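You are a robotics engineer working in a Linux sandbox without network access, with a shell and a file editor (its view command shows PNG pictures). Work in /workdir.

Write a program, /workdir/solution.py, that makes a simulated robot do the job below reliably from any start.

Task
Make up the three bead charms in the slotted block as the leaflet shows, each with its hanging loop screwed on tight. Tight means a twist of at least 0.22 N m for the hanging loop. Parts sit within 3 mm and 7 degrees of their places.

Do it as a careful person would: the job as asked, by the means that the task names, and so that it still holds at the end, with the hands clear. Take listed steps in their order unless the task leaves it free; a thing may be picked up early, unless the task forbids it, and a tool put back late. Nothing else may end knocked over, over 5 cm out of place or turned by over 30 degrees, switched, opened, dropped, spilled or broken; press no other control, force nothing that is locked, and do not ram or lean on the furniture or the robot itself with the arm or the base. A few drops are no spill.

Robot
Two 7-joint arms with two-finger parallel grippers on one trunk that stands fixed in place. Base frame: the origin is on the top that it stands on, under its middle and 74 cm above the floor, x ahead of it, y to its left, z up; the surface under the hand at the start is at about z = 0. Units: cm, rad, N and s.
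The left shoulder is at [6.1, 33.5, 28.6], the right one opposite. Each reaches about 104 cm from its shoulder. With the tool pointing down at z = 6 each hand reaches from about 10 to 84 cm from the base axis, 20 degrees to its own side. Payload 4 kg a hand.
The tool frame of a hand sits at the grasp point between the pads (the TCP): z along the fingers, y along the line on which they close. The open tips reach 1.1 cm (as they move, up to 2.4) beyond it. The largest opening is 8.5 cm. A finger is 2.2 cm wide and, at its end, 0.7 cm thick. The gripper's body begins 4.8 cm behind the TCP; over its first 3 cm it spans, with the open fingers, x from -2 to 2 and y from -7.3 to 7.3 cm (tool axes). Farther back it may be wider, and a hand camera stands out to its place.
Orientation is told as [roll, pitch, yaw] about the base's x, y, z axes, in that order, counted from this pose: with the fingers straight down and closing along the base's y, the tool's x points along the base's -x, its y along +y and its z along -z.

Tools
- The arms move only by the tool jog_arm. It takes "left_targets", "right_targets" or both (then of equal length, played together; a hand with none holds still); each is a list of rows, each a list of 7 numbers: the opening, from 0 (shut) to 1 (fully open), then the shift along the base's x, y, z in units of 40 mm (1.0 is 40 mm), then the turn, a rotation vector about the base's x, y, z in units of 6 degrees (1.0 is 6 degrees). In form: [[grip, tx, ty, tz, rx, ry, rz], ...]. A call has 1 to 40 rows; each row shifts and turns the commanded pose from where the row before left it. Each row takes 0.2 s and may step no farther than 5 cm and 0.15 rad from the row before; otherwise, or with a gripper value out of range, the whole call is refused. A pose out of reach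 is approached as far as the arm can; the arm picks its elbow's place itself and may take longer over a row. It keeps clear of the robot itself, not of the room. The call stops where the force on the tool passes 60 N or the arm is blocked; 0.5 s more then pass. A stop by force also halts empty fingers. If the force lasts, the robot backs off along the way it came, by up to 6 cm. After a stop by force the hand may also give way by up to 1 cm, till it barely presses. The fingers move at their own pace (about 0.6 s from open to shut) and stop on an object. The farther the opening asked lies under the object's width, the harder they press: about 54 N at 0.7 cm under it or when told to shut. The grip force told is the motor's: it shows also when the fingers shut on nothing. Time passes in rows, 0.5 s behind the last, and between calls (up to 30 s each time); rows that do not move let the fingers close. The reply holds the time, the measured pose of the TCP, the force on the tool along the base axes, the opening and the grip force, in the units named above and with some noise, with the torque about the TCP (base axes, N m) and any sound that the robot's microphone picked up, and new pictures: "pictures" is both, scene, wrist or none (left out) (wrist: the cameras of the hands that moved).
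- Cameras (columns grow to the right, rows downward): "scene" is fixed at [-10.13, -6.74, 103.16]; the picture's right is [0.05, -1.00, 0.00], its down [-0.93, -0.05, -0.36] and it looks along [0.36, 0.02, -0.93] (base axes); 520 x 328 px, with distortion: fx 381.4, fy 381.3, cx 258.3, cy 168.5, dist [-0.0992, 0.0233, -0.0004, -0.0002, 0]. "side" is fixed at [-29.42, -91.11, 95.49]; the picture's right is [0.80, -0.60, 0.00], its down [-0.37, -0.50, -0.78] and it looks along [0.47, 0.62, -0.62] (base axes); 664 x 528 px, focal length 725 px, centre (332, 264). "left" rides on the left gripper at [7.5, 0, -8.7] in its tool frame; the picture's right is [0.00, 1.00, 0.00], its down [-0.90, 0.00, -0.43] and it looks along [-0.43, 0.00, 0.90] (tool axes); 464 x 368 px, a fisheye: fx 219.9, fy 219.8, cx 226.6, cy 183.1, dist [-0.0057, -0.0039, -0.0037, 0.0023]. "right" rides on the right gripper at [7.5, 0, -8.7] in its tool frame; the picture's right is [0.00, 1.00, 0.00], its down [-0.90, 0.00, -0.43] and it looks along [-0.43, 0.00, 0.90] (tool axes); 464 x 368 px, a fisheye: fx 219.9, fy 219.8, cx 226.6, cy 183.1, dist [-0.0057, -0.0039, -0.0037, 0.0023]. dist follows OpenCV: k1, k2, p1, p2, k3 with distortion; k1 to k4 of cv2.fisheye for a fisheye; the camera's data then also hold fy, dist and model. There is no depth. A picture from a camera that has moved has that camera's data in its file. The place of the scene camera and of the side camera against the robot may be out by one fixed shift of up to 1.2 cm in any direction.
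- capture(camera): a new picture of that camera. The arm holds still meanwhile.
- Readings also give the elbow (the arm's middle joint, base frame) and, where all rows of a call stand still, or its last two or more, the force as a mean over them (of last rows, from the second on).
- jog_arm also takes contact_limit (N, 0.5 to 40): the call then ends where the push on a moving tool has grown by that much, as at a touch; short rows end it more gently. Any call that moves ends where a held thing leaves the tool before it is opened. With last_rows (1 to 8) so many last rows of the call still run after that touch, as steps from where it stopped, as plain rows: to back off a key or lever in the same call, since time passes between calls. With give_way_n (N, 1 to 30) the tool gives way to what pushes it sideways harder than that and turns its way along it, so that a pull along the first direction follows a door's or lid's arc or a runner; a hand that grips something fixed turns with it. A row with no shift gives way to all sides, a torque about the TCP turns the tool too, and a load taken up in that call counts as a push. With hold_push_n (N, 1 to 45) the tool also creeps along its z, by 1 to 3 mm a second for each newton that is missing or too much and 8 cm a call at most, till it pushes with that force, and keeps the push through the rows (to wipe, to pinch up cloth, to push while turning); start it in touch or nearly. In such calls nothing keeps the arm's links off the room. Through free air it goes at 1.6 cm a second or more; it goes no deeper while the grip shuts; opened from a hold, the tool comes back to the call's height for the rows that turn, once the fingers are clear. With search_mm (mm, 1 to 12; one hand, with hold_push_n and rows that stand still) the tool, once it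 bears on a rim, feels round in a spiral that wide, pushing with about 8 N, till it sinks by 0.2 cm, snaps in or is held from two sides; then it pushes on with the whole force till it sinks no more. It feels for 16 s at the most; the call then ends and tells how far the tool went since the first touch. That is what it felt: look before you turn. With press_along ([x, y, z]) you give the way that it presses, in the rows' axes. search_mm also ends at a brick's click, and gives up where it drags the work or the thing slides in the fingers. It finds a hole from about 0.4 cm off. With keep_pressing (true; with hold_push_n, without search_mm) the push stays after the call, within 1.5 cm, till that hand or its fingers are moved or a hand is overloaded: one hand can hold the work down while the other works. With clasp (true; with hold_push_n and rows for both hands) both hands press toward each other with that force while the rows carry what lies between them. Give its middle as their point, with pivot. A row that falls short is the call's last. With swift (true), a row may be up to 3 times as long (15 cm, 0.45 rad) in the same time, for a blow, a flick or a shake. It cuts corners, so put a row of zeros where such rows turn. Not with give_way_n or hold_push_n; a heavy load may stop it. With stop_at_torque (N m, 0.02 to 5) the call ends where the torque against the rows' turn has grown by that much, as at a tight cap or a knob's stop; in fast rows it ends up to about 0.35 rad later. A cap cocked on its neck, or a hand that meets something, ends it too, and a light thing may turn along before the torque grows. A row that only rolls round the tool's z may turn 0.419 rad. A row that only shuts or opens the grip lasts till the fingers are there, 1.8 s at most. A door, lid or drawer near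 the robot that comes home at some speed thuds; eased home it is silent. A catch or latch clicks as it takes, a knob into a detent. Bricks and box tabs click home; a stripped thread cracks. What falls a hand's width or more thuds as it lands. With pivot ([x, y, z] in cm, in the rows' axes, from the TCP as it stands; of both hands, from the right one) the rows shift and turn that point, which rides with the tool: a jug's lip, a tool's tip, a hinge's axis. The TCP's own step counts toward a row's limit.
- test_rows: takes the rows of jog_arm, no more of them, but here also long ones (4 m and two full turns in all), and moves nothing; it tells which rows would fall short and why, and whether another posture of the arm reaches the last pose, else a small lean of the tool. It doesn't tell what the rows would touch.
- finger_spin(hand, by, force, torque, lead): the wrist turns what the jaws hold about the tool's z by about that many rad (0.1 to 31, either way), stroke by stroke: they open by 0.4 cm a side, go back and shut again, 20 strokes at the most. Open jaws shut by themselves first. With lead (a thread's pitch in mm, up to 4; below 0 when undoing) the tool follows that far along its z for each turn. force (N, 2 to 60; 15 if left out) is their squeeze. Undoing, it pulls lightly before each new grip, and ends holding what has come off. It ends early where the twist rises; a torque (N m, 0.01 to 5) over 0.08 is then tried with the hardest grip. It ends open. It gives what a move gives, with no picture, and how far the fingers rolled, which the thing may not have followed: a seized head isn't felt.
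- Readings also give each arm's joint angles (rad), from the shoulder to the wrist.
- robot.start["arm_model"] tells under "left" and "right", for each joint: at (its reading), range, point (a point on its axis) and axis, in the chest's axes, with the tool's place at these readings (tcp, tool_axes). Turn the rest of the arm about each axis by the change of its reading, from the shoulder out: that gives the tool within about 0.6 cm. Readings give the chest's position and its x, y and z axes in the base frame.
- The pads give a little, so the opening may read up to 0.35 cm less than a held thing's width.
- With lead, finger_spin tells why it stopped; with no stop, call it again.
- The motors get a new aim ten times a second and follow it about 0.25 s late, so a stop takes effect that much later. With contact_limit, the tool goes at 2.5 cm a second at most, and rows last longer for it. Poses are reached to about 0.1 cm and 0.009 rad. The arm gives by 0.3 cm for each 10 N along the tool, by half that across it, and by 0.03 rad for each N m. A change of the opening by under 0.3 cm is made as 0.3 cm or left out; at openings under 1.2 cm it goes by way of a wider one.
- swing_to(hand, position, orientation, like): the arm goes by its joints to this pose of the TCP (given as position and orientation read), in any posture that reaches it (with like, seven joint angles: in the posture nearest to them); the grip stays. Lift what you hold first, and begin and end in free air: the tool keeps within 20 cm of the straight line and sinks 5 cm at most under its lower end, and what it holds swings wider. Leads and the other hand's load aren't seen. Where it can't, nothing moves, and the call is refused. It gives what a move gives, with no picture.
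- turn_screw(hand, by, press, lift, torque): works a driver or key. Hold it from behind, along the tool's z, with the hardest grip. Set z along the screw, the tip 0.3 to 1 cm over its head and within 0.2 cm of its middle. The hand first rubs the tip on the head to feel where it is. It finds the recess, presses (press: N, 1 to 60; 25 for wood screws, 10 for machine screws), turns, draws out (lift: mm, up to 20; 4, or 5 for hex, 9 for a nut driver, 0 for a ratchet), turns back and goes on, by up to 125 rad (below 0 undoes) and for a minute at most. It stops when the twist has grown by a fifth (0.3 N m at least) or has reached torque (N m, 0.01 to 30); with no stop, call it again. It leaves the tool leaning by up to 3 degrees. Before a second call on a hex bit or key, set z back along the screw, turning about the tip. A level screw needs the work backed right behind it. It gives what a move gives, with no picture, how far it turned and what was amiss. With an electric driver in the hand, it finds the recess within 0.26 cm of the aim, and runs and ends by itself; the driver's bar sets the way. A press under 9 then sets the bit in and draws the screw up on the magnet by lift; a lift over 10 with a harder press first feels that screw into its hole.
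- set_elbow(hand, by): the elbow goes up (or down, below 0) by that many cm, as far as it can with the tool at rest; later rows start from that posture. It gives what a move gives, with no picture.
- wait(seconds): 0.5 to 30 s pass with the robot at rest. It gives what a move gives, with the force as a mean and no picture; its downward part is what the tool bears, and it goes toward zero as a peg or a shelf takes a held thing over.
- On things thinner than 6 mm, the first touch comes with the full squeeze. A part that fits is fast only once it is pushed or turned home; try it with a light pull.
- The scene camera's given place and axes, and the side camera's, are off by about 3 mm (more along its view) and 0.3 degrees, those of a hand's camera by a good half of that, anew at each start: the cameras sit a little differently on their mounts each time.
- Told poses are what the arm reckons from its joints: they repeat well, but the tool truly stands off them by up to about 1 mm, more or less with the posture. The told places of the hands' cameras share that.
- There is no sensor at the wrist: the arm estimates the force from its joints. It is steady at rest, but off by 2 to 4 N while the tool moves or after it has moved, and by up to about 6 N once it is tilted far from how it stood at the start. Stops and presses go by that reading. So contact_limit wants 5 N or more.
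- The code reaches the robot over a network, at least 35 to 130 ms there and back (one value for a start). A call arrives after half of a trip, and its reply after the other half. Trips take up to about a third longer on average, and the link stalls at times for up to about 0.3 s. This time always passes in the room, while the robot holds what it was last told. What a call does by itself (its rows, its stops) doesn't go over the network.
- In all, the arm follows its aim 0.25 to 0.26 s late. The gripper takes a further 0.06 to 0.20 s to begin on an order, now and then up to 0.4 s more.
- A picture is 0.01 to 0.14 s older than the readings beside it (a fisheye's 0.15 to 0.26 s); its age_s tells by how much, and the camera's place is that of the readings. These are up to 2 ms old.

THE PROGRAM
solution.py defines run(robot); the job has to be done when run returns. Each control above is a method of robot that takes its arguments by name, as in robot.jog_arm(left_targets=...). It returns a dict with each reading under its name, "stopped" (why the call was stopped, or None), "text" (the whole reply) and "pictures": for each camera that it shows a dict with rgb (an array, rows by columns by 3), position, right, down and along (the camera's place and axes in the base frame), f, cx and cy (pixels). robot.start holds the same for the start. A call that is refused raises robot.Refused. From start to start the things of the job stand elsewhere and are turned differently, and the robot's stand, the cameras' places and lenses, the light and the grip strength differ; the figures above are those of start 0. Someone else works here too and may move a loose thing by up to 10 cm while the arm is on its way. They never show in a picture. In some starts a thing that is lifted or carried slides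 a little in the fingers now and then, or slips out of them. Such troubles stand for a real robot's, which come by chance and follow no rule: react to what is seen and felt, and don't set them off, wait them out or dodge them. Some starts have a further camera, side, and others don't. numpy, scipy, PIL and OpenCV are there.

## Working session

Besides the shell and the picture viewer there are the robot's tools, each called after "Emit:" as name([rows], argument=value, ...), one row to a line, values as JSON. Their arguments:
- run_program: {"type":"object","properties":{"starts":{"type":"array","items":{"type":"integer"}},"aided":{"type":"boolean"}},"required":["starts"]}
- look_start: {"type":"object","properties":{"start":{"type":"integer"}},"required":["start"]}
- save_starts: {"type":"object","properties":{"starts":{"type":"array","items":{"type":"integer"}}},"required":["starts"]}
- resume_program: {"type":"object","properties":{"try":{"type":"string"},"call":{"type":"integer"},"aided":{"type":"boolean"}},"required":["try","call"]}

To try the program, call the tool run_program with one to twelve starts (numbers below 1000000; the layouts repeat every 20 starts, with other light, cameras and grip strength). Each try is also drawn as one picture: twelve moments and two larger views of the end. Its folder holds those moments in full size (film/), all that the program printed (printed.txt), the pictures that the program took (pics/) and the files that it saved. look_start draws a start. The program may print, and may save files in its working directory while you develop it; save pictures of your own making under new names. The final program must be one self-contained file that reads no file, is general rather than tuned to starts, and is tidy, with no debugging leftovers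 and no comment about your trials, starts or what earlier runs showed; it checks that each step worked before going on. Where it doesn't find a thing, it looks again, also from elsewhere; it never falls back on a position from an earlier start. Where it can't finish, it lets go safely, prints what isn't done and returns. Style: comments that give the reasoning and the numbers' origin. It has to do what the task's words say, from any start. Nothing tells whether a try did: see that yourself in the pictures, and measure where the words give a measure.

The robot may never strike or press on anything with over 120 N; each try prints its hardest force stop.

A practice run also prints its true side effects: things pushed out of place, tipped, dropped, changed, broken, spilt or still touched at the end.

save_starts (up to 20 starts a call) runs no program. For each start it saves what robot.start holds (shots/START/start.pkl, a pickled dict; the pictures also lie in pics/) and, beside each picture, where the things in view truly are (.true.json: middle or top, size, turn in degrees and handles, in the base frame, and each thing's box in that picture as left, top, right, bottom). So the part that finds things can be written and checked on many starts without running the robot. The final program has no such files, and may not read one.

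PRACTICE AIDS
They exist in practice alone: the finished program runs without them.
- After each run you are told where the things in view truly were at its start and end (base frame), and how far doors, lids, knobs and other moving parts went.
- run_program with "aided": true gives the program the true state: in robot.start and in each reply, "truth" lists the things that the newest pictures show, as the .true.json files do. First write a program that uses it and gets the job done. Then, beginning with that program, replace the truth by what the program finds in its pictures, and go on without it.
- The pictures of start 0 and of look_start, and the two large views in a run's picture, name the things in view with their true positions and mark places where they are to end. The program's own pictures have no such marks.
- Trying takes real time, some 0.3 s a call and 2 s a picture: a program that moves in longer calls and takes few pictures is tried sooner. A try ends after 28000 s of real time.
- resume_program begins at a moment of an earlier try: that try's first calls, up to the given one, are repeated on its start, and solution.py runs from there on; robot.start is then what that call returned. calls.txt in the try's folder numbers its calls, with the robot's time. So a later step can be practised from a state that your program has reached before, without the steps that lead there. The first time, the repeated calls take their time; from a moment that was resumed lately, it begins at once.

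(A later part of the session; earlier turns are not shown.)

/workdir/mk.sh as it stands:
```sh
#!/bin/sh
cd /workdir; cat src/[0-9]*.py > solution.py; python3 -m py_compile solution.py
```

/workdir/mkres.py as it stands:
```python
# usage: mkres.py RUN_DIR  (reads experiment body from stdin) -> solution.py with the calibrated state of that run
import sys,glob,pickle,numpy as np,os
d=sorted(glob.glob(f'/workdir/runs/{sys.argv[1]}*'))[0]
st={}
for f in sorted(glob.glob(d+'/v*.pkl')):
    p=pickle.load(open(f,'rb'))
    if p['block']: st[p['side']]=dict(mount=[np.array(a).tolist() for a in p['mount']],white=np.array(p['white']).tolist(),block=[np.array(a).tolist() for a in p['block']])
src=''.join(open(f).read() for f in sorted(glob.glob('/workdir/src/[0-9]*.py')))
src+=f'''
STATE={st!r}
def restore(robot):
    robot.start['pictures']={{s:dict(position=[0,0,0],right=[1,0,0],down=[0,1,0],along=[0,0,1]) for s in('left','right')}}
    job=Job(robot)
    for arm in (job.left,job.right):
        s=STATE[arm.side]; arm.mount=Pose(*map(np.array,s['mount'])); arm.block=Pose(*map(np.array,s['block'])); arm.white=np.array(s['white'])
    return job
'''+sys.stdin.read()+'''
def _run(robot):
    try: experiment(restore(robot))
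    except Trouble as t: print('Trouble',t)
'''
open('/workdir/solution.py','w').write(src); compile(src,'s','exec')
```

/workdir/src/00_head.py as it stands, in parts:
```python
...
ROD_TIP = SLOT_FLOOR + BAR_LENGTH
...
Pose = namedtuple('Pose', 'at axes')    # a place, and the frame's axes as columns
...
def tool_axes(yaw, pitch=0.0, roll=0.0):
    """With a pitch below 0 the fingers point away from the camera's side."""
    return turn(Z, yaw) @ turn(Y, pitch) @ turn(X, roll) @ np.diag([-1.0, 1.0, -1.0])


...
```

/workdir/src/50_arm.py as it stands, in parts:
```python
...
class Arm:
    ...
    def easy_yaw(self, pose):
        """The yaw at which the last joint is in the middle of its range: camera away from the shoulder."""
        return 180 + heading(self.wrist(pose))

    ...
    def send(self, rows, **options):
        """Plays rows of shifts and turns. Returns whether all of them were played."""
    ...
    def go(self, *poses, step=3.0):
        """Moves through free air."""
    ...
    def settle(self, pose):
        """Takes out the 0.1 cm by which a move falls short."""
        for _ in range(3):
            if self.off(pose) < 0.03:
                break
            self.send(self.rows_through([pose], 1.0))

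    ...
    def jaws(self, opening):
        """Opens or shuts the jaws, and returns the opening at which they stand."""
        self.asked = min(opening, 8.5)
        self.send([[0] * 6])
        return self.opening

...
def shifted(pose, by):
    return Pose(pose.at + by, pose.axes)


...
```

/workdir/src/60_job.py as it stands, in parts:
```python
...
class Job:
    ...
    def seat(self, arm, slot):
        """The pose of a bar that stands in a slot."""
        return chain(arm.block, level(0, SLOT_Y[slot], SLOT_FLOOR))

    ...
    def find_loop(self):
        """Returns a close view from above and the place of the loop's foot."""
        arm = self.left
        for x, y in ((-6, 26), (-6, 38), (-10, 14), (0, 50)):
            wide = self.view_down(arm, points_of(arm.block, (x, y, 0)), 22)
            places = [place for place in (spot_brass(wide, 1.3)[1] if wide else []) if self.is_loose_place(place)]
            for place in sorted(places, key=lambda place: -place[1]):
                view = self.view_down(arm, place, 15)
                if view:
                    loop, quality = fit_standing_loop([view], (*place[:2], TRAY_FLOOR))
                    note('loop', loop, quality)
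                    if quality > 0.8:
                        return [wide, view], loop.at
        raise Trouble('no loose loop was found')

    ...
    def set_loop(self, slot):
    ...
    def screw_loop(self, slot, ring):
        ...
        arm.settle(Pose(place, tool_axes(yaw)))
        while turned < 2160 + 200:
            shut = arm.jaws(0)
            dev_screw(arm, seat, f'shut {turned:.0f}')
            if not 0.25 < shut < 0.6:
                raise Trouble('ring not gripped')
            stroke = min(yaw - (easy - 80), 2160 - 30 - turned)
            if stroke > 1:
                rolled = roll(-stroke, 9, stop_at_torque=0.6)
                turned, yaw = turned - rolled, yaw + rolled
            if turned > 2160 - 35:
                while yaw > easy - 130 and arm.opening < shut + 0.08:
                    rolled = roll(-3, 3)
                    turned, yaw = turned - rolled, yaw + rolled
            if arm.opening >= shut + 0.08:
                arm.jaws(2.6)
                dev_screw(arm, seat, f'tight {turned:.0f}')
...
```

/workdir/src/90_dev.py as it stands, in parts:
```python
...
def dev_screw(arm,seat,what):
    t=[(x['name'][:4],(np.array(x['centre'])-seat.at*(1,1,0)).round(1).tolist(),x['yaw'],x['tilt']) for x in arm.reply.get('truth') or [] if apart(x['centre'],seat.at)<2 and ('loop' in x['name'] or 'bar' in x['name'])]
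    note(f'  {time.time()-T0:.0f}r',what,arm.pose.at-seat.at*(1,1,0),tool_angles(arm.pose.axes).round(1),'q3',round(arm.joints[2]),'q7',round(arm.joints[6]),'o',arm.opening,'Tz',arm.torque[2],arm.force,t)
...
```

```bash
cd /workdir; grep -v -e ' look ' -e swing -e '   ->' -e CONTACT runs/022_start4/log.txt | cut -c1-220
```

```text
[795s v1] loop <[21.08 43.55  0.5 ] z[0.0, 0.0, 1.0] h20.6> 0.97
[806s v2] loop <[21.07 43.55  0.63] z[0.0, 0.0, 1.0] h-246.5> 0.96
[806s v2]    TRUE loop err [-0.03  0.05  0.13] 0
[818s v4] jaws 1.40
[828s v5]    HELD loop true-pred [ 0.01  0.04 -0.02] tool [-0.03  0.02  0.03] tilt 0 yaw 95.00 open 1.40
[834s v5] sunk (0, 0) 0.23
[846s v8]   87r shut 0 [-0.01 -0.02 15.31] [89.8 -0.3 -0.3] q3 8 q7 41 o 0.41 Tz -0.03 [1.5 0.2 1.7] [('char', [0.0, 0.1, 6.3], -87.0, 0), ('hang', [0.0, 0.1, 13.0], 89.0, 0)]
[847s v8]   96r roll [-0.04  0.03 15.31] [47.3 -0.1 -0.2] q3 -1 q7 80 o 0.41 Tz -0.09 [0.8 0.3 0.3] [('char', [0.0, 0.1, 6.3], -93.0, 0), ('hang', [0.1, 0.1, 13.0], 47.0, 0)]
[852s v8]   101r roll [ 0.02  0.06 15.3 ] [-132.6    0.     0. ] q3 43 q7 -78 o 2.59 Tz -0.08 [2.  0.9 1.3] [('char', [0.0, 0.0, 6.3], -93.0, 0), ('hang', [0.1, 0.1, 13.0], 47.0, 0)]
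[853s v8]   105r shut 43 [ 0.01  0.06 15.29] [-132.7    0.    -0.1] q3 43 q7 -78 o 0.41 Tz -0.07 [2.1 0.7 1.3] [('char', [0.0, 0.0, 6.3], -93.0, 0), ('hang', [0.0, 0.1, 13.0], 47.0, 0)]
[858s v8]   129r roll [ 0.02  0.02 15.26] [46.8  0.1 -0.3] q3 -2 q7 80 o 0.41 Tz -0.10 [1.  0.8 0.6] [('char', [0.0, 0.0, 6.3], -93.0, 0), ('hang', [-0.1, -0.1, 12.9], -133.0, 0)]
[862s v8]   135r roll [ 0.03  0.02 15.34] [-132.9   -0.2   -0.3] q3 43 q7 -77 o 2.59 Tz -0.08 [ 1.2 -0.6  0.3] [('char', [0.0, 0.0, 6.3], -92.0, 0), ('hang', [-0.1, -0.1, 12.9], -133.0, 0)]
[863s v8]   139r shut 223 [ 0.04  0.02 15.33] [-132.9   -0.2   -0.3] q3 43 q7 -77 o 0.41 Tz -0.08 [ 1.4 -0.9  0.3] [('char', [0.0, 0.0, 6.3], -92.0, 0), ('hang', [-0.1, -0.1, 12.9], -133.0, 0)]
[868s v8]   165r roll [-0.02 -0.01 15.3 ] [46.8 -0.1 -0.2] q3 -1 q7 80 o 0.41 Tz 0.03 [ 1.6 -1.   0.9] [('char', [0.0, 0.0, 6.3], -93.0, 0), ('hang', [0.0, 0.1, 12.9], 47.0, 0)]
[873s v8]   171r roll [-0.01  0.01 15.31] [-132.8   -0.1   -0.3] q3 43 q7 -77 o 2.59 Tz 0.05 [1.8 0.9 0.7] [('char', [0.0, 0.0, 6.3], -93.0, 0), ('hang', [0.0, 0.0, 12.9], 47.0, 0)]
[874s v8]   174r shut 403 [-0.    0.02 15.29] [-132.9   -0.1   -0.3] q3 43 q7 -77 o 0.41 Tz 0.07 [1.7 0.9 0.6] [('char', [0.0, 0.0, 6.3], -92.0, 0), ('hang', [0.0, 0.1, 12.9], 47.0, 0)]
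[879s v8]   201r roll [-0.02  0.04 15.29] [46.7  0.  -0.5] q3 -1 q7 80 o 0.41 Tz -0.07 [ 2.3 -0.6  0.2] [('char', [0.0, 0.0, 6.3], -93.0, 0), ('hang', [-0.1, 0.0, 12.9], -133.0, 0)]
[883s v8]   207r roll [-0.03 -0.03 15.29] [-133.    -0.2   -0.1] q3 43 q7 -77 o 2.59 Tz 0.05 [ 0.9 -0.2  0.3] [('char', [0.0, 0.0, 6.3], -92.0, 0), ('hang', [-0.1, -0.1, 12.9], -133.0, 0)]
[884s v8]   211r shut 584 [-0.02 -0.02 15.28] [-133.2   -0.1   -0.2] q3 43 q7 -77 o 0.41 Tz 0.05 [ 1.1 -0.3  0.6] [('char', [0.0, 0.0, 6.3], -92.0, 0), ('hang', [-0.1, -0.1, 12.9], -133.0, 0)]
[889s v8]   237r roll [-0.   -0.01 15.29] [46.5 -0.3 -0.2] q3 -1 q7 80 o 0.41 Tz -0.04 [ 0.8 -0.2  0.5] [('char', [0.0, 0.0, 6.3], -93.0, 0), ('hang', [0.0, 0.0, 12.9], 47.0, 0)]
[894s v8]   243r roll [ 0.01 -0.02 15.32] [-133.5    0.    -0.2] q3 43 q7 -77 o 2.59 Tz 0.00 [ 1.1 -1.7  0.9] [('char', [0.0, 0.0, 6.3], -92.0, 0), ('hang', [0.0, 0.0, 12.8], 47.0, 0)]
[895s v8]   246r shut 764 [ 0.03  0.01 15.3 ] [-133.4    0.1   -0.2] q3 43 q7 -77 o 0.41 Tz 0.00 [ 0.7 -1.4  0.6] [('char', [0.0, 0.0, 6.3], -93.0, 0), ('hang', [0.0, 0.1, 12.8], 47.0, 0)]
[899s v8]   270r roll [-0.01 -0.02 15.27] [46.7 -0.1 -0.3] q3 -1 q7 80 o 0.41 Tz 0.04 [ 2.1 -0.2  0.2] [('char', [0.0, 0.0, 6.3], -93.0, 0), ('hang', [-0.1, -0.1, 12.8], -133.0, 0)]
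[904s v8]   275r roll [ 0.03  0.05 15.31] [-133.    -0.1   -0.4] q3 41 q7 -78 o 2.59 Tz 0.00 [1.  0.8 1.3] [('char', [0.0, 0.0, 6.3], -93.0, 0), ('hang', [-0.1, 0.0, 12.8], -133.0, 0)]
[905s v8]   279r shut 944 [-0.01  0.02 15.31] [-133.1   -0.2   -0.4] q3 41 q7 -78 o 0.41 Tz -0.05 [0.8 0.7 0.7] [('char', [0.0, 0.0, 6.3], -92.0, 0), ('hang', [-0.1, 0.0, 12.8], -133.0, 0)]
[910s v8]   304r roll [-0.    0.02 15.27] [46.5 -0.3 -0.5] q3 -1 q7 80 o 0.41 Tz 0.02 [1.5 0.8 1.2] [('char', [0.0, 0.0, 6.3], -93.0, 0), ('hang', [0.0, 0.0, 12.8], 47.0, 0)]
[914s v8]   309r roll [-0.02  0.02 15.31] [-133.2    0.    -0.3] q3 42 q7 -78 o 2.59 Tz -0.10 [ 1.7 -0.5  0.5] [('char', [0.0, 0.0, 6.3], -92.0, 0), ('hang', [0.0, 0.0, 12.8], 47.0, 0)]
[915s v8]   312r shut 1124 [-0.02  0.02 15.32] [-133.3    0.    -0.3] q3 42 q7 -78 o 0.41 Tz -0.10 [ 1.6 -0.8  0.4] [('char', [0.0, 0.0, 6.3], -92.0, 0), ('hang', [0.0, 0.1, 12.8], 47.0, 0)]
[920s v8]   337r roll [-0.01 -0.01 15.28] [46.5 -0.1 -0.3] q3 -1 q7 80 o 0.41 Tz 0.00 [1.6 0.  0.9] [('char', [0.0, 0.0, 6.3], -93.0, 0), ('hang', [-0.1, -0.1, 12.7], -133.0, 0)]
[925s v8]   342r roll [-0.01 -0.04 15.27] [-133.2   -0.2   -0.3] q3 41 q7 -78 o 2.59 Tz -0.05 [ 0.9 -0.3  0.4] [('char', [0.0, 0.0, 6.3], -93.0, 0), ('hang', [-0.1, -0.1, 12.7], -133.0, 0)]
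[926s v8]   345r shut 1304 [-0.01 -0.04 15.27] [-133.3   -0.2   -0.3] q3 41 q7 -78 o 0.41 Tz -0.06 [ 1.1 -0.1  0.2] [('char', [0.0, 0.0, 6.3], -93.0, 0), ('hang', [-0.1, -0.1, 12.7], -133.0, 0)]
[931s v8]   371r roll [ 0.02  0.03 15.3 ] [46.4 -0.1 -0.4] q3 -1 q7 80 o 0.41 Tz -0.07 [ 1.  -1.   0.2] [('char', [0.0, 0.0, 6.4], -93.0, 0), ('hang', [0.0, 0.1, 12.7], 47.0, 0)]
[935s v8]   377r roll [-0.01  0.04 15.28] [-133.4    0.    -0.1] q3 42 q7 -78 o 2.59 Tz -0.11 [ 0.3 -0.2  1.1] [('char', [0.0, 0.0, 6.3], -92.0, 0), ('hang', [0.0, 0.0, 12.7], 47.0, 0)]
[936s v8]   381r shut 1485 [-0.01  0.04 15.29] [-133.5    0.    -0.1] q3 42 q7 -78 o 0.41 Tz -0.10 [ 0.4 -0.3  1.3] [('char', [0.0, 0.0, 6.3], -92.0, 0), ('hang', [0.0, 0.1, 12.7], 47.0, 0)]
[941s v8]   404r roll [-0.04  0.03 15.28] [46.  -0.1 -0.5] q3 -3 q7 80 o 0.41 Tz -0.01 [ 0.9 -0.1  0.3] [('char', [0.0, 0.0, 6.3], -93.0, 0), ('hang', [-0.1, 0.0, 12.7], -134.0, 0)]
[946s v8]   410r roll [ 0.01  0.01 15.25] [-133.4   -0.2   -0.4] q3 42 q7 -78 o 2.59 Tz -0.01 [ 1.3 -0.6  0.7] [('char', [0.0, 0.0, 6.3], -92.0, 0), ('hang', [-0.1, 0.0, 12.7], -133.0, 0)]
[947s v8]   413r shut 1665 [ 0.01  0.02 15.24] [-133.5   -0.2   -0.4] q3 42 q7 -78 o 0.41 Tz 0.00 [ 1.1 -0.6  0.8] [('char', [0.0, 0.0, 6.3], -92.0, 0), ('hang', [-0.1, 0.0, 12.7], -133.0, 0)]
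[952s v8]   436r roll [-0.01  0.06 15.28] [46.9 -0.1 -0.4] q3 -2 q7 79 o 0.41 Tz -0.04 [ 1.5  0.1 -0.1] [('char', [0.0, 0.0, 6.4], -93.0, 0), ('hang', [0.0, 0.1, 12.7], 47.0, 0)]
[956s v8]   441r roll [-0.02  0.03 15.3 ] [-132.9    0.    -0.1] q3 43 q7 -78 o 2.59 Tz 0.01 [1.5 0.1 0.8] [('char', [0.0, 0.0, 6.3], -92.0, 0), ('hang', [0.0, 0.0, 12.6], 48.0, 0)]
[957s v8]   444r shut 1845 [-0.    0.02 15.3 ] [-133.     0.    -0.1] q3 43 q7 -78 o 0.41 Tz 0.04 [1.8 0.  0.5] [('char', [0.0, 0.0, 6.3], -92.0, 0), ('hang', [0.0, 0.1, 12.6], 47.0, 0)]
[962s v8]   468r roll [-0.01 -0.01 15.26] [47.1 -0.1 -0.4] q3 -2 q7 79 o 0.41 Tz 0.00 [ 0.7 -0.2  0.5] [('char', [0.0, 0.0, 6.3], -93.0, 0), ('hang', [-0.1, -0.1, 12.6], -133.0, 0)]
[966s v8]   472r roll [-0.04 -0.01 15.27] [-133.    -0.1   -0.4] q3 41 q7 -79 o 2.59 Tz -0.05 [ 1.3 -0.6  0.8] [('char', [0.0, 0.0, 6.3], -93.0, 0), ('hang', [-0.1, -0.1, 12.6], -133.0, 0)]
[968s v8]   475r shut 2025 [-0.01 -0.03 15.26] [-132.9   -0.1   -0.4] q3 41 q7 -79 o 0.41 Tz -0.04 [ 1.2 -0.1  0.9] [('char', [0.0, 0.0, 6.3], -93.0, 0), ('hang', [-0.1, 0.0, 12.6], -133.0, 0)]
[970s v8]   487r roll [-0.05  0.04 15.28] [121.7  -0.1  -0.3] q3 16 q7 13 o 0.41 Tz -0.05 [1.1 0.2 1.4] [('char', [0.0, 0.0, 6.3], -93.0, 0), ('hang', [-0.1, 0.1, 12.6], 122.0, 0)]
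[971s v8]   489r roll [-0.05  0.03 15.33] [119.   -0.1  -0.3] q3 15 q7 15 o 0.41 Tz -0.08 [0.7 0.3 1. ] [('char', [0.0, 0.0, 6.4], -93.0, 0), ('hang', [-0.1, 0.1, 12.6], 119.0, 0)]
[972s v8]   492r roll [-0.05  0.04 15.32] [116.   -0.1  -0.3] q3 14 q7 18 o 0.41 Tz -0.06 [ 0.1 -0.1  0.4] [('char', [0.0, 0.0, 6.4], -93.0, 0), ('hang', [-0.1, 0.1, 12.6], 116.0, 0)]
[973s v8]   495r roll [-0.06  0.02 15.32] [113.   -0.2  -0.4] q3 13 q7 20 o 0.41 Tz -0.06 [ 1.6 -0.1  1.3] [('char', [0.0, 0.0, 6.4], -93.0, 0), ('hang', [-0.1, 0.0, 12.6], 113.0, 0)]
[974s v8]   498r roll [-0.05  0.03 15.31] [110.1  -0.2  -0.3] q3 13 q7 23 o 0.41 Tz -0.02 [0.8 0.2 0.2] [('char', [0.0, 0.0, 6.4], -93.0, 0), ('hang', [-0.1, 0.1, 12.6], 110.0, 0)]
[974s v8]   501r roll [-0.05  0.03 15.3 ] [107.   -0.2  -0.3] q3 12 q7 25 o 0.41 Tz 0.09 [0.7 0.3 0.3] [('char', [0.0, 0.0, 6.4], -93.0, 0), ('hang', [-0.1, 0.1, 12.6], 107.0, 0)]
[975s v8]   504r roll [-0.05  0.03 15.3 ] [104.1  -0.2  -0.3] q3 11 q7 28 o 0.41 Tz 0.15 [0.9 0.3 0.4] [('char', [0.0, 0.0, 6.4], -93.0, 0), ('hang', [-0.1, 0.1, 12.6], 105.0, 0)]
[976s v8]   507r roll [-0.04  0.04 15.29] [101.3  -0.2  -0.2] q3 10 q7 31 o 0.41 Tz 0.25 [1.  0.  0.9] [('char', [0.0, 0.0, 6.3], -94.0, 0), ('hang', [0.0, 0.1, 12.6], 102.0, 0)]
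[976s v8]   509r roll [-0.05  0.04 15.29] [98.1 -0.2 -0.2] q3 10 q7 33 o 0.41 Tz 0.23 [ 1.8 -1.1  0.9] [('char', [0.0, 0.0, 6.3], -94.0, 0), ('hang', [-0.1, 0.1, 12.6], 99.0, 0)]
[977s v8]   512r roll [-0.04  0.04 15.28] [95.1 -0.2 -0.2] q3 9 q7 36 o 0.41 Tz 0.22 [ 1.2 -0.2  0.8] [('char', [0.0, 0.0, 6.3], -94.0, 0), ('hang', [0.0, 0.1, 12.6], 96.0, 0)]
[978s v8]   516r roll [-0.04  0.04 15.28] [92.1 -0.2 -0.1] q3 8 q7 39 o 0.41 Tz 0.23 [1.6 0.6 1.2] [('char', [0.0, 0.0, 6.3], -94.0, 0), ('hang', [0.0, 0.1, 12.6], 93.0, 0)]
[979s v8]   518r roll [-0.03  0.05 15.27] [89.1 -0.2 -0.1] q3 7 q7 41 o 0.41 Tz 0.24 [ 1.6 -0.1  1.3] [('char', [0.0, 0.0, 6.3], -94.0, 0), ('hang', [0.0, 0.1, 12.6], 90.0, 0)]
[980s v8]   521r roll [-0.04  0.09 15.27] [86.7  0.1 -0.2] q3 6 q7 44 o 0.43 Tz 0.40 [0.8 0.1 1.7] [('char', [0.0, 0.0, 6.3], -95.0, 0), ('hang', [0.0, 0.1, 12.6], 89.0, 0)]
[980s v8]   524r roll [-0.    0.07 15.27] [83.9  0.1  0. ] q3 6 q7 46 o 0.49 Tz 0.55 [0.2 0.  1.3] [('char', [0.0, 0.0, 6.3], -95.0, 0), ('hang', [0.0, 0.1, 12.6], 89.0, 0)]
[981s v8]   527r tight 2168 [-0.01  0.06 15.26] [82.9 -0.3 -0.3] q3 6 q7 47 o 2.59 Tz -0.10 [0.7 0.3 0.1] [('char', [0.0, 0.0, 6.3], -93.0, 0), ('hang', [0.0, 0.1, 12.6], 92.0, 0)]
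```

```bash
cd /workdir && cat > x3.py <<'EOF'
def experiment(job):
    job.stacks=[11.1]*3
    slot=2
    ring=job.set_loop(slot)
    arm=job.left; seat=job.seat(arm,slot)
    def roll(degrees,pace,dz=0):
        count=int(np.ceil(abs(degrees)/pace)); arm.send([[0,0,dz/4/count,0,0,degrees/6/count]]*count); dev_screw(arm,seat,f'roll {degrees} {pace}')
    place=np.r_[seat.at[:2],ROD_TIP+2.55]
    easy=arm.easy_yaw(Pose(place,tool_axes(0)))
    arm.asked=2.6
    arm.go(Pose(place+3*Z,tool_axes(easy))); arm.go(Pose(place+3*Z,tool_axes(easy+135)));arm.go(Pose(place,tool_axes(easy+135))); arm.settle(Pose(place,tool_axes(easy+135)))
    for pace,back in ((9,12),(12,12),(12,15)):
        arm.jaws(0); dev_screw(arm,seat,'shut')
        arm.send([[0]*6]*10); dev_screw(arm,seat,'still 2s')
        roll(-270,pace,-0.05); arm.jaws(2.6); roll(270,back)
    arm.go(shifted(arm.pose,3*Z))
EOF
python3 mkres.py 017 < x3.py
```

```text
(no output)
```

Emit:
resume_program(try="017_start4", call=572, aided=true)

```text
start 4: the program ran to its end; ended at 895 s after 68 calls; force stops 0; side effects: none; picture: runs/023_start4/film.png
truly, at the start (base frame, cm): charm bar middle [29.7, 44.0, 2.2], turned -87.0 degrees; dark wooden bead middle [26.7, -12.6, 1.2], turned 160.0 degrees; confetti bead middle [21.2, -7.8, 1.8], turned -180.0 degrees; spacer disc middle [32.2, -17.4, 1.0], turned -160.0 degrees; confetti bead middle [22.3, -33.8, 1.3], turned 161.0 degrees; charm bar middle [30.1, 38.2, 2.2], turned -87.0 degrees; dark wooden bead middle [22.8, -16.7, 1.2], turned 169.0 degrees; confetti bead middle [32.2, -12.6, 1.8], turned -130.0 degrees; spacer disc middle [26.7, -7.8, 1.0], turned -110.0 degrees; confetti bead middle [26.7, -22.2, 1.8], turned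 -90.0 degrees; charm bar middle [30.4, 32.4, 2.2], turned -87.0 degrees; dark wooden bead middle [32.2, -22.2, 1.2], turned -100.0 degrees; confetti bead middle [26.7, -17.4, 1.8], turned -80.0 degrees; spacer disc middle [21.2, -12.6, 1.0], turned -60.0 degrees; confetti bead middle [32.2, -7.8, 1.8], turned -40.0 degrees; hanging loop middle [21.1, 43.5, 1.9], turned -62.0 degrees
truly, at the end (base frame, cm): charm bar middle [27.7, 4.5, 6.3], turned -92.0 degrees; dark wooden bead middle [27.7, 11.0, 4.5], turned 162.0 degrees; confetti bead middle [27.7, 17.5, 6.4], turned 102.0 degrees; spacer disc middle [27.8, 4.5, 8.1], turned -147.0 degrees; confetti bead middle [27.7, 17.5, 9.8], turned -153.0 degrees; charm bar middle [27.7, 11.1, 6.3], turned -90.0 degrees; dark wooden bead middle [27.7, 4.6, 4.5], turned 167.0 degrees; confetti bead middle [27.7, 11.0, 6.4], turned -125.0 degrees; spacer disc middle [27.8, 17.6, 8.1], turned -109.0 degrees; confetti bead middle [27.6, 11.0, 9.8], turned -77.0 degrees; charm bar middle [27.7, 17.5, 6.3], turned -88.0 degrees; dark wooden bead middle [27.7, 17.5, 4.5], turned -71.0 degrees; confetti bead middle [27.8, 4.5, 6.4], turned -66.0 degrees; spacer disc middle [27.7, 11.0, 8.1], turned -77.0 degrees; confetti bead middle [27.7, 4.5, 9.8], turned -57.0 degrees; hanging loop middle [27.8, 4.5, 12.8], turned 14.0 degrees
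sim 895.1 real 201 views 9
```

```bash
cd /workdir; grep -v -e ' look ' -e swing -e '   ->' -e CONTACT runs/023_start4/log.txt | cut -c1-220
```

```text
[795s v1] loop <[21.08 43.56  0.5 ] z[0.0, 0.0, 1.0] h37.4> 0.97
[806s v2] loop <[21.08 43.56  0.62] z[0.0, 0.0, 1.0] h-249.8> 0.96
[806s v2]    TRUE loop err [-0.02  0.06  0.12] 0
[818s v4] jaws 1.40
[828s v5]    HELD loop true-pred [-0.01  0.12  0.03] tool [-0.09  0.09 -0.01] tilt 0 yaw 98.00 open 1.40
[834s v5] sunk (0, 0) 0.23
[850s v8]   72r shut [-0.03  0.01 14.32] [-97.9  -0.1   0. ] q3 47 q7 -109 o 1.40 Tz 0.06 [ 0.9 -0.3  1.4] [('char', [0.0, 0.0, 6.3], -90.0, 0), ('hang', [-0.1, 0.1, 13.0], 98.0, 0)]
[852s v8]   80r still 2s [-0.03  0.01 14.32] [-97.9  -0.1   0. ] q3 47 q7 -109 o 1.40 Tz 0.07 [ 1.1 -0.3  1.1] [('char', [0.0, 0.0, 6.3], -90.0, 0), ('hang', [-0.1, 0.1, 13.0], 98.0, 0)]
[859s v8]   108r roll -270 9 [-0.02 -0.04 14.27] [-7.9 -0.3 -0.1] q3 -21 q7 124 o 1.40 Tz -0.05 [1.  0.4 0.2] [('char', [0.0, 0.0, 6.3], -93.0, 0), ('hang', [-0.1, -0.1, 12.9], -172.0, 0)]
[865s v8]   113r roll 270 12 [-0.01 -0.06 14.35] [-97.4  -0.2   0.2] q3 47 q7 -109 o 2.57 Tz -0.06 [0.5 0.6 1. ] [('char', [0.0, 0.0, 6.3], -92.0, 0), ('hang', [-0.1, 0.0, 12.9], -171.0, 0)]
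[866s v8]   116r shut [ 0.03 -0.08 14.33] [-97.5  -0.1   0.5] q3 47 q7 -109 o 1.49 Tz -0.06 [1.4 0.9 0.6] [('char', [0.0, 0.0, 6.3], -92.0, 0), ('hang', [0.0, -0.1, 12.9], -171.0, 1)]
[869s v8]   127r still 2s [ 0.03 -0.07 14.33] [-97.5  -0.1   0.5] q3 47 q7 -109 o 1.49 Tz -0.05 [1.6 0.8 0.4] [('char', [0.0, 0.0, 6.3], -91.0, 0), ('hang', [0.0, -0.1, 12.9], -171.0, 1)]
[874s v8]   150r roll -270 12 [-0.    0.01 14.27] [-7.8 -0.2  0.6] q3 -21 q7 123 o 1.43 Tz 0.06 [1.1 2.1 0.8] [('char', [0.0, 0.0, 6.3], -91.0, 1), ('hang', [-0.1, 0.0, 12.9], -76.0, 1)]
[880s v8]   155r roll 270 12 [-0.04 -0.   14.35] [-97.2  -0.2  -0.2] q3 48 q7 -108 o 2.59 Tz -0.03 [0.3 0.4 0.1] [('char', [0.0, 0.0, 6.3], -91.0, 0), ('hang', [0.1, -0.1, 12.9], -76.0, 0)]
[881s v8]   159r shut [ 0.02 -0.1  14.35] [-97.8  -0.2  -0.2] q3 48 q7 -108 o 1.40 Tz -0.05 [ 0.1  0.3 -0.1] [('char', [0.0, 0.0, 6.3], -91.0, 0), ('hang', [0.0, -0.1, 12.9], -76.0, 0)]
[884s v8]   172r still 2s [ 0.02 -0.1  14.35] [-97.8  -0.2  -0.2] q3 48 q7 -108 o 1.40 Tz -0.06 [0.  0.3 0. ] [('char', [0.0, 0.0, 6.3], -91.0, 0), ('hang', [0.0, -0.1, 12.9], -76.0, 0)]
[889s v8]   196r roll -270 12 [-0.   -0.05 14.3 ] [-7.9 -0.2  0. ] q3 -21 q7 124 o 1.40 Tz -0.07 [0.6 0.5 1.8] [('char', [-0.1, 0.0, 6.3], -92.0, 1), ('hang', [0.0, 0.0, 12.8], 14.0, 1)]
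[894s v8]   201r roll 270 15 [ 0.04 -0.06 14.35] [-97.4  -0.2   0.2] q3 76 q7 -87 o 2.65 Tz -0.13 [-0.5  0.4  1.1] [('char', [0.0, 0.0, 6.3], -92.0, 0), ('hang', [0.1, 0.0, 12.8], 14.0, 0)]
```

```bash
cd /workdir && sed -i 's/rolled = roll(-stroke, 9, stop_at_torque=0.6)/rolled = roll(-stroke, 10, stop_at_torque=0.6)/; s/key=lambda place: -place\[1\])/key=lambda place: place[1])/' src/60_job.py && ./mk.sh && echo 'Job.screw_loop=lambda *a: None' >> solution.py
```

```text
(no output)
```

Emit:
run_program(starts=[0,1,2,3,5,6], aided=true)

```text
start 0: the program ran to its end; ended at 975 s after 688 calls; force stops 1, the hardest at 61 N; side effects: charm loop is still touched; picture: runs/024_start0/film.png
truly, at the start (base frame, cm): charm bar middle [32.0, 32.3, 2.2], turned -89.0 degrees; dark wooden bead middle [26.7, -22.6, 1.2], turned 160.0 degrees; confetti bead middle [21.2, -17.8, 1.8], turned -180.0 degrees; spacer disc middle [32.2, -27.4, 1.0], turned -160.0 degrees; confetti bead middle [21.2, -32.2, 1.8], turned -140.0 degrees; charm bar middle [32.0, 26.4, 2.2], turned -89.0 degrees; dark wooden bead middle [21.2, -27.4, 1.2], turned -150.0 degrees; confetti bead middle [32.2, -22.6, 1.8], turned -130.0 degrees; spacer disc middle [26.7, -17.8, 1.0], turned -110.0 degrees; confetti bead middle [26.7, -32.2, 1.8], turned -90.0 degrees; charm bar middle [32.1, 20.6, 2.2], turned -89.0 degrees; dark wooden bead middle [32.2, -32.2, 1.2], turned -100.0 degrees; confetti bead middle [26.7, -27.4, 1.8], turned -80.0 degrees; spacer disc middle [21.2, -22.6, 1.0], turned -60.0 degrees; confetti bead middle [32.2, -17.8, 1.8], turned -40.0 degrees; hanging loop middle [23.3, 32.1, 1.9], turned -64.0 degrees
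truly, at the end (base frame, cm): 
TROUBLE thread_bead (1, 'dark') the hand cannot work over slot 2
TROUBLE thread_bead (1, 'yellow') the hand cannot work over slot 2
TROUBLE thread_bead (1, 'spacer') the hand cannot work over slot 2
TROUBLE thread_bead (1, 'purple') the hand cannot work over slot 2
TROUBLE set_loop (1,) loop not set
Not done: the left arm cannot get to [40. 58.  6.]
sim 974.9 real 927 views 85

start 1: the program ran to its end; ended at 36 s after 13 calls; force stops 0; side effects: none; picture: runs/024_start1/film.png
truly, at the start (base frame, cm): charm bar middle [34.7, 21.4, 2.2], turned -85.0 degrees; dark wooden bead middle [31.7, -32.6, 1.2], turned 160.0 degrees; confetti bead middle [26.2, -27.8, 1.8], turned -180.0 degrees; spacer disc middle [37.2, -37.4, 1.0], turned -160.0 degrees; confetti bead middle [26.2, -42.2, 1.8], turned -140.0 degrees; charm bar middle [35.2, 15.6, 2.2], turned -85.0 degrees; dark wooden bead middle [26.2, -37.4, 1.2], turned -150.0 degrees; confetti bead middle [37.2, -32.6, 1.8], turned -130.0 degrees; spacer disc middle [31.7, -27.8, 1.0], turned -110.0 degrees; confetti bead middle [31.7, -42.2, 1.8], turned -90.0 degrees; charm bar middle [35.7, 9.7, 2.2], turned -85.0 degrees; dark wooden bead middle [37.2, -42.2, 1.2], turned -100.0 degrees; confetti bead middle [31.7, -37.4, 1.8], turned -80.0 degrees; spacer disc middle [26.2, -32.6, 1.0], turned -60.0 degrees; confetti bead middle [37.2, -27.8, 1.8], turned -40.0 degrees; hanging loop middle [26.1, 20.6, 1.9], turned -60.0 degrees
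truly, at the end (base frame, cm): charm bar middle [34.7, 21.4, 2.2], turned -85.0 degrees; dark wooden bead middle [31.7, -32.6, 1.2], turned 160.0 degrees; confetti bead middle [26.2, -27.8, 1.8], turned -180.0 degrees; spacer disc middle [37.2, -37.4, 1.0], turned -160.0 degrees; confetti bead middle [26.2, -42.2, 1.8], turned -140.0 degrees; charm bar middle [35.2, 15.6, 2.2], turned -85.0 degrees; dark wooden bead middle [26.2, -37.4, 1.2], turned -150.0 degrees; confetti bead middle [37.2, -32.6, 1.8], turned -130.0 degrees; spacer disc middle [31.7, -27.8, 1.0], turned -110.0 degrees; confetti bead middle [31.7, -42.2, 1.8], turned -90.0 degrees; charm bar middle [35.7, 9.7, 2.2], turned -85.0 degrees; dark wooden bead middle [37.2, -42.2, 1.2], turned -100.0 degrees; confetti bead middle [31.7, -37.4, 1.8], turned -80.0 degrees; spacer disc middle [26.2, -32.6, 1.0], turned -60.0 degrees; confetti bead middle [37.2, -27.8, 1.8], turned -40.0 degrees; hanging loop middle [26.1, 20.6, 1.9], turned -60.0 degrees
Traceback (most recent call last):
  File "solution.py", line 1253, in run
    try: _run(robot)
         ~~~~^^^^^^^
  File "solution.py", line 1188, in run
    Job(robot).run()
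    ~~~~~~~~~~~~~~^^
  File "solution.py", line 1162, in run
    self.find_block()
    ~~~~~~~~~~~~~~~^^
  File "solution.py", line 728, in find_block
    if self.calibrate(self.left, guess):
       ~~~~~~~~~~~~~~^^^^^^^^^^^^^^^^^^
  File "solution.py", line 743, in calibrate
    arm.go(pose) if sightings else self.travel(arm, pose)
                                   ~~~~~~~~~~~^^^^^^^^^^^
  File "solution.py", line 679, in travel
    arm.swing(at_height(pose, height))
    ~~~~~~~~~^^^^^^^^^^^^^^^^^^^^^^^^^
  File "solution.py", line 614, in swing
    self.take(self.robot.swing_to(hand=self.side, position=pose.at.tolist(), like=np.radians(like).tolist(),
              ~~~~~~~~~~~~~~~~~~~^^^^^^^^^^^^^^^^^^^^^^^^^^^^^^^^^^^^^^^^^^^^^^^^^^^^^^^^^^^^^^^^^^^^^^^^^^^
Refused: it found no way there; nothing moved
sim 35.5 real 22 views 1

start 2: the program ran to its end; ended at 988 s after 755 calls; force stops 0; side effects: none; picture: runs/024_start2/film.png
truly, at the start (base frame, cm): charm bar middle [39.6, 30.9, 2.2], turned -90.0 degrees; dark wooden bead middle [36.7, -22.6, 1.2], turned 160.0 degrees; confetti bead middle [31.2, -17.8, 1.8], turned -180.0 degrees; spacer disc middle [42.2, -27.4, 1.0], turned -160.0 degrees; confetti bead middle [31.2, -32.2, 1.8], turned -140.0 degrees; charm bar middle [39.6, 25.1, 2.2], turned -90.0 degrees; dark wooden bead middle [32.9, -26.3, 1.2], turned 16.0 degrees; confetti bead middle [42.2, -22.6, 1.8], turned -130.0 degrees; spacer disc middle [36.7, -17.8, 1.0], turned -110.0 degrees; confetti bead middle [36.7, -32.2, 1.8], turned -90.0 degrees; charm bar middle [39.6, 19.2, 2.2], turned -90.0 degrees; dark wooden bead middle [42.2, -32.2, 1.2], turned -100.0 degrees; confetti bead middle [36.7, -27.4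, 1.8], turned -80.0 degrees; spacer disc middle [31.2, -22.6, 1.0], turned -60.0 degrees; confetti bead middle [42.2, -17.8, 1.8], turned -40.0 degrees; hanging loop middle [30.9, 30.9, 1.9], turned -65.0 degrees
truly, at the end (base frame, cm): charm bar middle [37.7, -5.4, 6.3], turned -89.0 degrees; dark wooden bead middle [37.7, 1.0, 4.5], turned -169.0 degrees; confetti bead middle [37.7, 7.6, 6.4], turned -167.0 degrees; spacer disc middle [37.6, -5.5, 8.1], turned -127.0 degrees; confetti bead middle [37.6, 7.5, 9.8], turned -19.0 degrees; charm bar middle [37.7, 1.1, 6.3], turned -90.0 degrees; dark wooden bead middle [37.7, -5.4, 4.5], turned 48.0 degrees; confetti bead middle [37.7, 1.1, 6.4], turned -100.0 degrees; spacer disc middle [37.7, 7.5, 8.1], turned -97.0 degrees; confetti bead middle [37.6, 1.0, 9.8], turned -10.0 degrees; charm bar middle [37.7, 7.5, 6.3], turned -91.0 degrees; dark wooden bead middle [37.7, 7.5, 4.5], turned -57.0 degrees; confetti bead middle [37.6, -5.5, 6.4], turned -57.0 degrees; spacer disc middle [37.7, 1.0, 8.1], turned -32.0 degrees; confetti bead middle [37.7, -5.4, 9.8], turned -36.0 degrees; hanging loop middle [37.7, -5.5, 13.0], turned -85.0 degrees
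sim 988.4 real 920 views 102

start 3: the program ran to its end; ended at 685 s after 532 calls; force stops 1, the hardest at 61 N; side effects: none; picture: runs/024_start3/film.png
truly, at the start (base frame, cm): charm bar middle [39.4, 32.9, 2.2], turned -90.0 degrees; dark wooden bead middle [36.7, -22.6, 1.2], turned 160.0 degrees; confetti bead middle [31.2, -17.8, 1.8], turned -180.0 degrees; spacer disc middle [42.2, -27.4, 1.0], turned -160.0 degrees; confetti bead middle [30.9, -40.3, 1.3], turned 60.0 degrees; charm bar middle [39.4, 27.0, 2.2], turned -90.0 degrees; dark wooden bead middle [31.2, -27.4, 1.2], turned -150.0 degrees; confetti bead middle [42.2, -22.6, 1.8], turned -130.0 degrees; spacer disc middle [36.7, -17.8, 1.0], turned -110.0 degrees; confetti bead middle [36.7, -32.2, 1.8], turned -90.0 degrees; charm bar middle [39.4, 21.2, 2.2], turned -90.0 degrees; dark wooden bead middle [42.2, -32.2, 1.2], turned -100.0 degrees; confetti bead middle [36.7, -27.4, 1.8], turned -80.0 degrees; spacer disc middle [31.2, -22.6, 1.0], turned -60.0 degrees; confetti bead middle [42.2, -17.8, 1.8], turned -40.0 degrees; hanging loop middle [30.7, 32.8, 1.9], turned -65.0 degrees
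truly, at the end (base frame, cm): charm bar middle [39.4, 32.9, 2.2], turned -90.0 degrees; dark wooden bead middle [37.7, -5.4, 4.5], turned -153.0 degrees; confetti bead middle [37.7, 7.5, 6.4], turned -167.0 degrees; spacer disc middle [37.6, -5.5, 8.1], turned -109.0 degrees; confetti bead middle [37.7, 7.5, 9.8], turned 121.0 degrees; charm bar middle [37.7, -5.4, 6.3], turned -90.0 degrees; dark wooden bead middle [31.2, -27.4, 1.2], turned -150.0 degrees; confetti bead middle [42.2, -22.6, 1.8], turned -130.0 degrees; spacer disc middle [36.7, -17.8, 1.0], turned -110.0 degrees; confetti bead middle [36.7, -32.2, 1.8], turned -90.0 degrees; charm bar middle [37.7, 7.5, 6.3], turned -88.0 degrees; dark wooden bead middle [37.7, 7.5, 4.5], turned -56.0 degrees; confetti bead middle [37.6, -5.4, 6.4], turned -35.0 degrees; spacer disc middle [37.7, 7.5, 8.1], turned -32.0 degrees; confetti bead middle [37.7, -5.4, 9.8], turned -55.0 degrees; hanging loop middle [30.7, 32.8, 1.9], turned -65.0 degrees
TROUBLE stand_bar (1,) the left arm cannot get to [37.7  4.1  7.3]
sim 685.0 real 567 views 74

start 5: the program ran to its end; ended at 1067 s after 752 calls; force stops 0; side effects: none; picture: runs/024_start5/film.png
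truly, at the start (base frame, cm): charm bar middle [32.9, 32.8, 2.2], turned -99.0 degrees; dark wooden bead middle [27.1, -21.7, 1.2], turned 163.0 degrees; confetti bead middle [21.4, -17.2, 1.8], turned -177.0 degrees; spacer disc middle [32.8, -26.3, 1.0], turned -157.0 degrees; confetti bead middle [22.1, -31.6, 1.8], turned -137.0 degrees; charm bar middle [32.0, 27.1, 2.2], turned -99.0 degrees; dark wooden bead middle [21.0, -43.9, 0.7], turned 21.0 degrees; confetti bead middle [32.6, -21.5, 1.8], turned -127.0 degrees; spacer disc middle [26.9, -17.0, 1.0], turned -107.0 degrees; confetti bead middle [27.6, -31.3, 1.8], turned -87.0 degrees; charm bar middle [31.0, 21.3, 2.2], turned -99.0 degrees; dark wooden bead middle [33.1, -31.1, 1.2], turned -97.0 degrees; confetti bead middle [27.3, -26.5, 1.8], turned -77.0 degrees; spacer disc middle [21.6, -22.0, 1.0], turned -57.0 degrees; confetti bead middle [32.4, -16.7, 1.8], turned -37.0 degrees; hanging loop middle [24.4, 34.2, 1.9], turned -74.0 degrees
truly, at the end (base frame, cm): charm bar middle [27.7, -5.5, 6.3], turned -89.0 degrees; dark wooden bead middle [27.7, 7.5, 4.5], turned 174.0 degrees; confetti bead middle [27.7, 7.5, 6.4], turned -176.0 degrees; spacer disc middle [27.7, 7.5, 8.1], turned -125.0 degrees; confetti bead middle [27.7, 7.6, 9.8], turned -139.0 degrees; charm bar middle [27.7, 1.1, 6.3], turned -89.0 degrees; dark wooden bead middle [27.7, -5.5, 4.5], turned 61.0 degrees; confetti bead middle [27.6, 1.0, 6.4], turned -127.0 degrees; spacer disc middle [27.6, 1.1, 8.1], turned -107.0 degrees; confetti bead middle [27.6, 1.0, 9.8], turned -87.0 degrees; charm bar middle [27.7, 7.5, 6.3], turned -90.0 degrees; dark wooden bead middle [27.6, 1.0, 4.5], turned -127.0 degrees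; confetti bead middle [27.7, -5.4, 6.4], turned -47.0 degrees; spacer disc middle [27.7, -5.5, 8.1], turned -40.0 degrees; confetti bead middle [27.8, -5.5, 9.8], turned -53.0 degrees; hanging loop middle [27.8, -5.5, 13.0], turned -85.0 degrees
sim 1066.5 real 941 views 105

start 6: the program ran to its end; ended at 969 s after 748 calls; force stops 0; side effects: none; picture: runs/024_start6/film.png
truly, at the start (base frame, cm): charm bar middle [36.3, 23.7, 2.2], turned -93.0 degrees; dark wooden bead middle [31.7, -32.6, 1.2], turned 160.0 degrees; confetti bead middle [26.2, -27.8, 1.8], turned -180.0 degrees; spacer disc middle [37.2, -37.4, 1.0], turned -160.0 degrees; confetti bead middle [26.2, -42.2, 1.8], turned -140.0 degrees; charm bar middle [35.9, 17.8, 2.2], turned -93.0 degrees; dark wooden bead middle [26.2, -37.4, 1.2], turned -150.0 degrees; confetti bead middle [37.2, -32.6, 1.8], turned -130.0 degrees; spacer disc middle [31.7, -27.8, 1.0], turned -110.0 degrees; confetti bead middle [31.7, -42.2, 1.8], turned -90.0 degrees; charm bar middle [35.6, 12.0, 2.2], turned -93.0 degrees; dark wooden bead middle [37.2, -42.2, 1.2], turned -100.0 degrees; confetti bead middle [31.7, -37.4, 1.8], turned -80.0 degrees; spacer disc middle [26.2, -32.6, 1.0], turned -60.0 degrees; confetti bead middle [37.2, -27.8, 1.8], turned -40.0 degrees; hanging loop middle [27.6, 24.1, 1.9], turned -68.0 degrees
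truly, at the end (base frame, cm): charm bar middle [32.7, -15.4, 6.3], turned -89.0 degrees; dark wooden bead middle [32.8, -2.5, 4.5], turned -148.0 degrees; confetti bead middle [32.8, -2.5, 6.4], turned -177.0 degrees; spacer disc middle [32.6, -15.4, 5.6], turned -97.0 degrees; confetti bead middle [32.8, -2.5, 9.8], turned -33.0 degrees; charm bar middle [32.7, -9.0, 6.3], turned -91.0 degrees; dark wooden bead middle [32.6, -15.4, 4.5], turned 176.0 degrees; confetti bead middle [32.8, -9.1, 6.4], turned -40.0 degrees; spacer disc middle [32.8, -2.5, 8.1], turned -7.0 degrees; confetti bead middle [32.8, -9.1, 9.8], turned 15.0 degrees; charm bar middle [32.7, -2.5, 6.3], turned -91.0 degrees; dark wooden bead middle [32.7, -9.1, 4.5], turned -38.0 degrees; confetti bead middle [31.9, -30.9, 1.9], turned 70.0 degrees; spacer disc middle [32.8, -9.1, 8.1], turned -13.0 degrees; confetti bead middle [32.7, -15.4, 7.3], turned -68.0 degrees; hanging loop middle [32.7, -15.5, 13.0], turned -89.0 degrees
TROUBLE thread_bead (2, 'teal') the teal bead was not found
sim 968.7 real 891 views 106
```

```bash
cd /workdir; for d in runs/024_*; do echo == $d; grep -e SLID -e LOST -e TROUBLE -e gone -e ' rim ' -e searched $d/log.txt | cut -c1-200; done
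```

```text
== runs/024_start0
[348s v31] TROUBLE thread_bead (1, 'dark') the hand cannot work over slot 2
[473s v42] TROUBLE thread_bead (1, 'yellow') the hand cannot work over slot 2
[618s v54] TROUBLE thread_bead (1, 'spacer') the hand cannot work over slot 2
[747s v65] TROUBLE thread_bead (1, 'purple') the hand cannot work over slot 2
[965s v84] TROUBLE set_loop (1,) loop not set
== runs/024_start1
== runs/024_start2
[750s v70] rim (0, 0) 11.31
[758s v70] rim (0.2, 0) 11.30
== runs/024_start3
[160s v14] TROUBLE stand_bar (1,) the left arm cannot get to [37.7  4.1  7.3]
[448s v43]    SLID spacer disc [ 0.03 -0.08 -0.8 ] tilt 0 yaw -117.00 at [37.7, -5.4, 16.2] open 2.16 tcp [37.7  -5.5  17.43] [-135.    0.   -0.]
== runs/024_start5
== runs/024_start6
[555s v54] TROUBLE thread_bead (2, 'teal') the teal bead was not found
```

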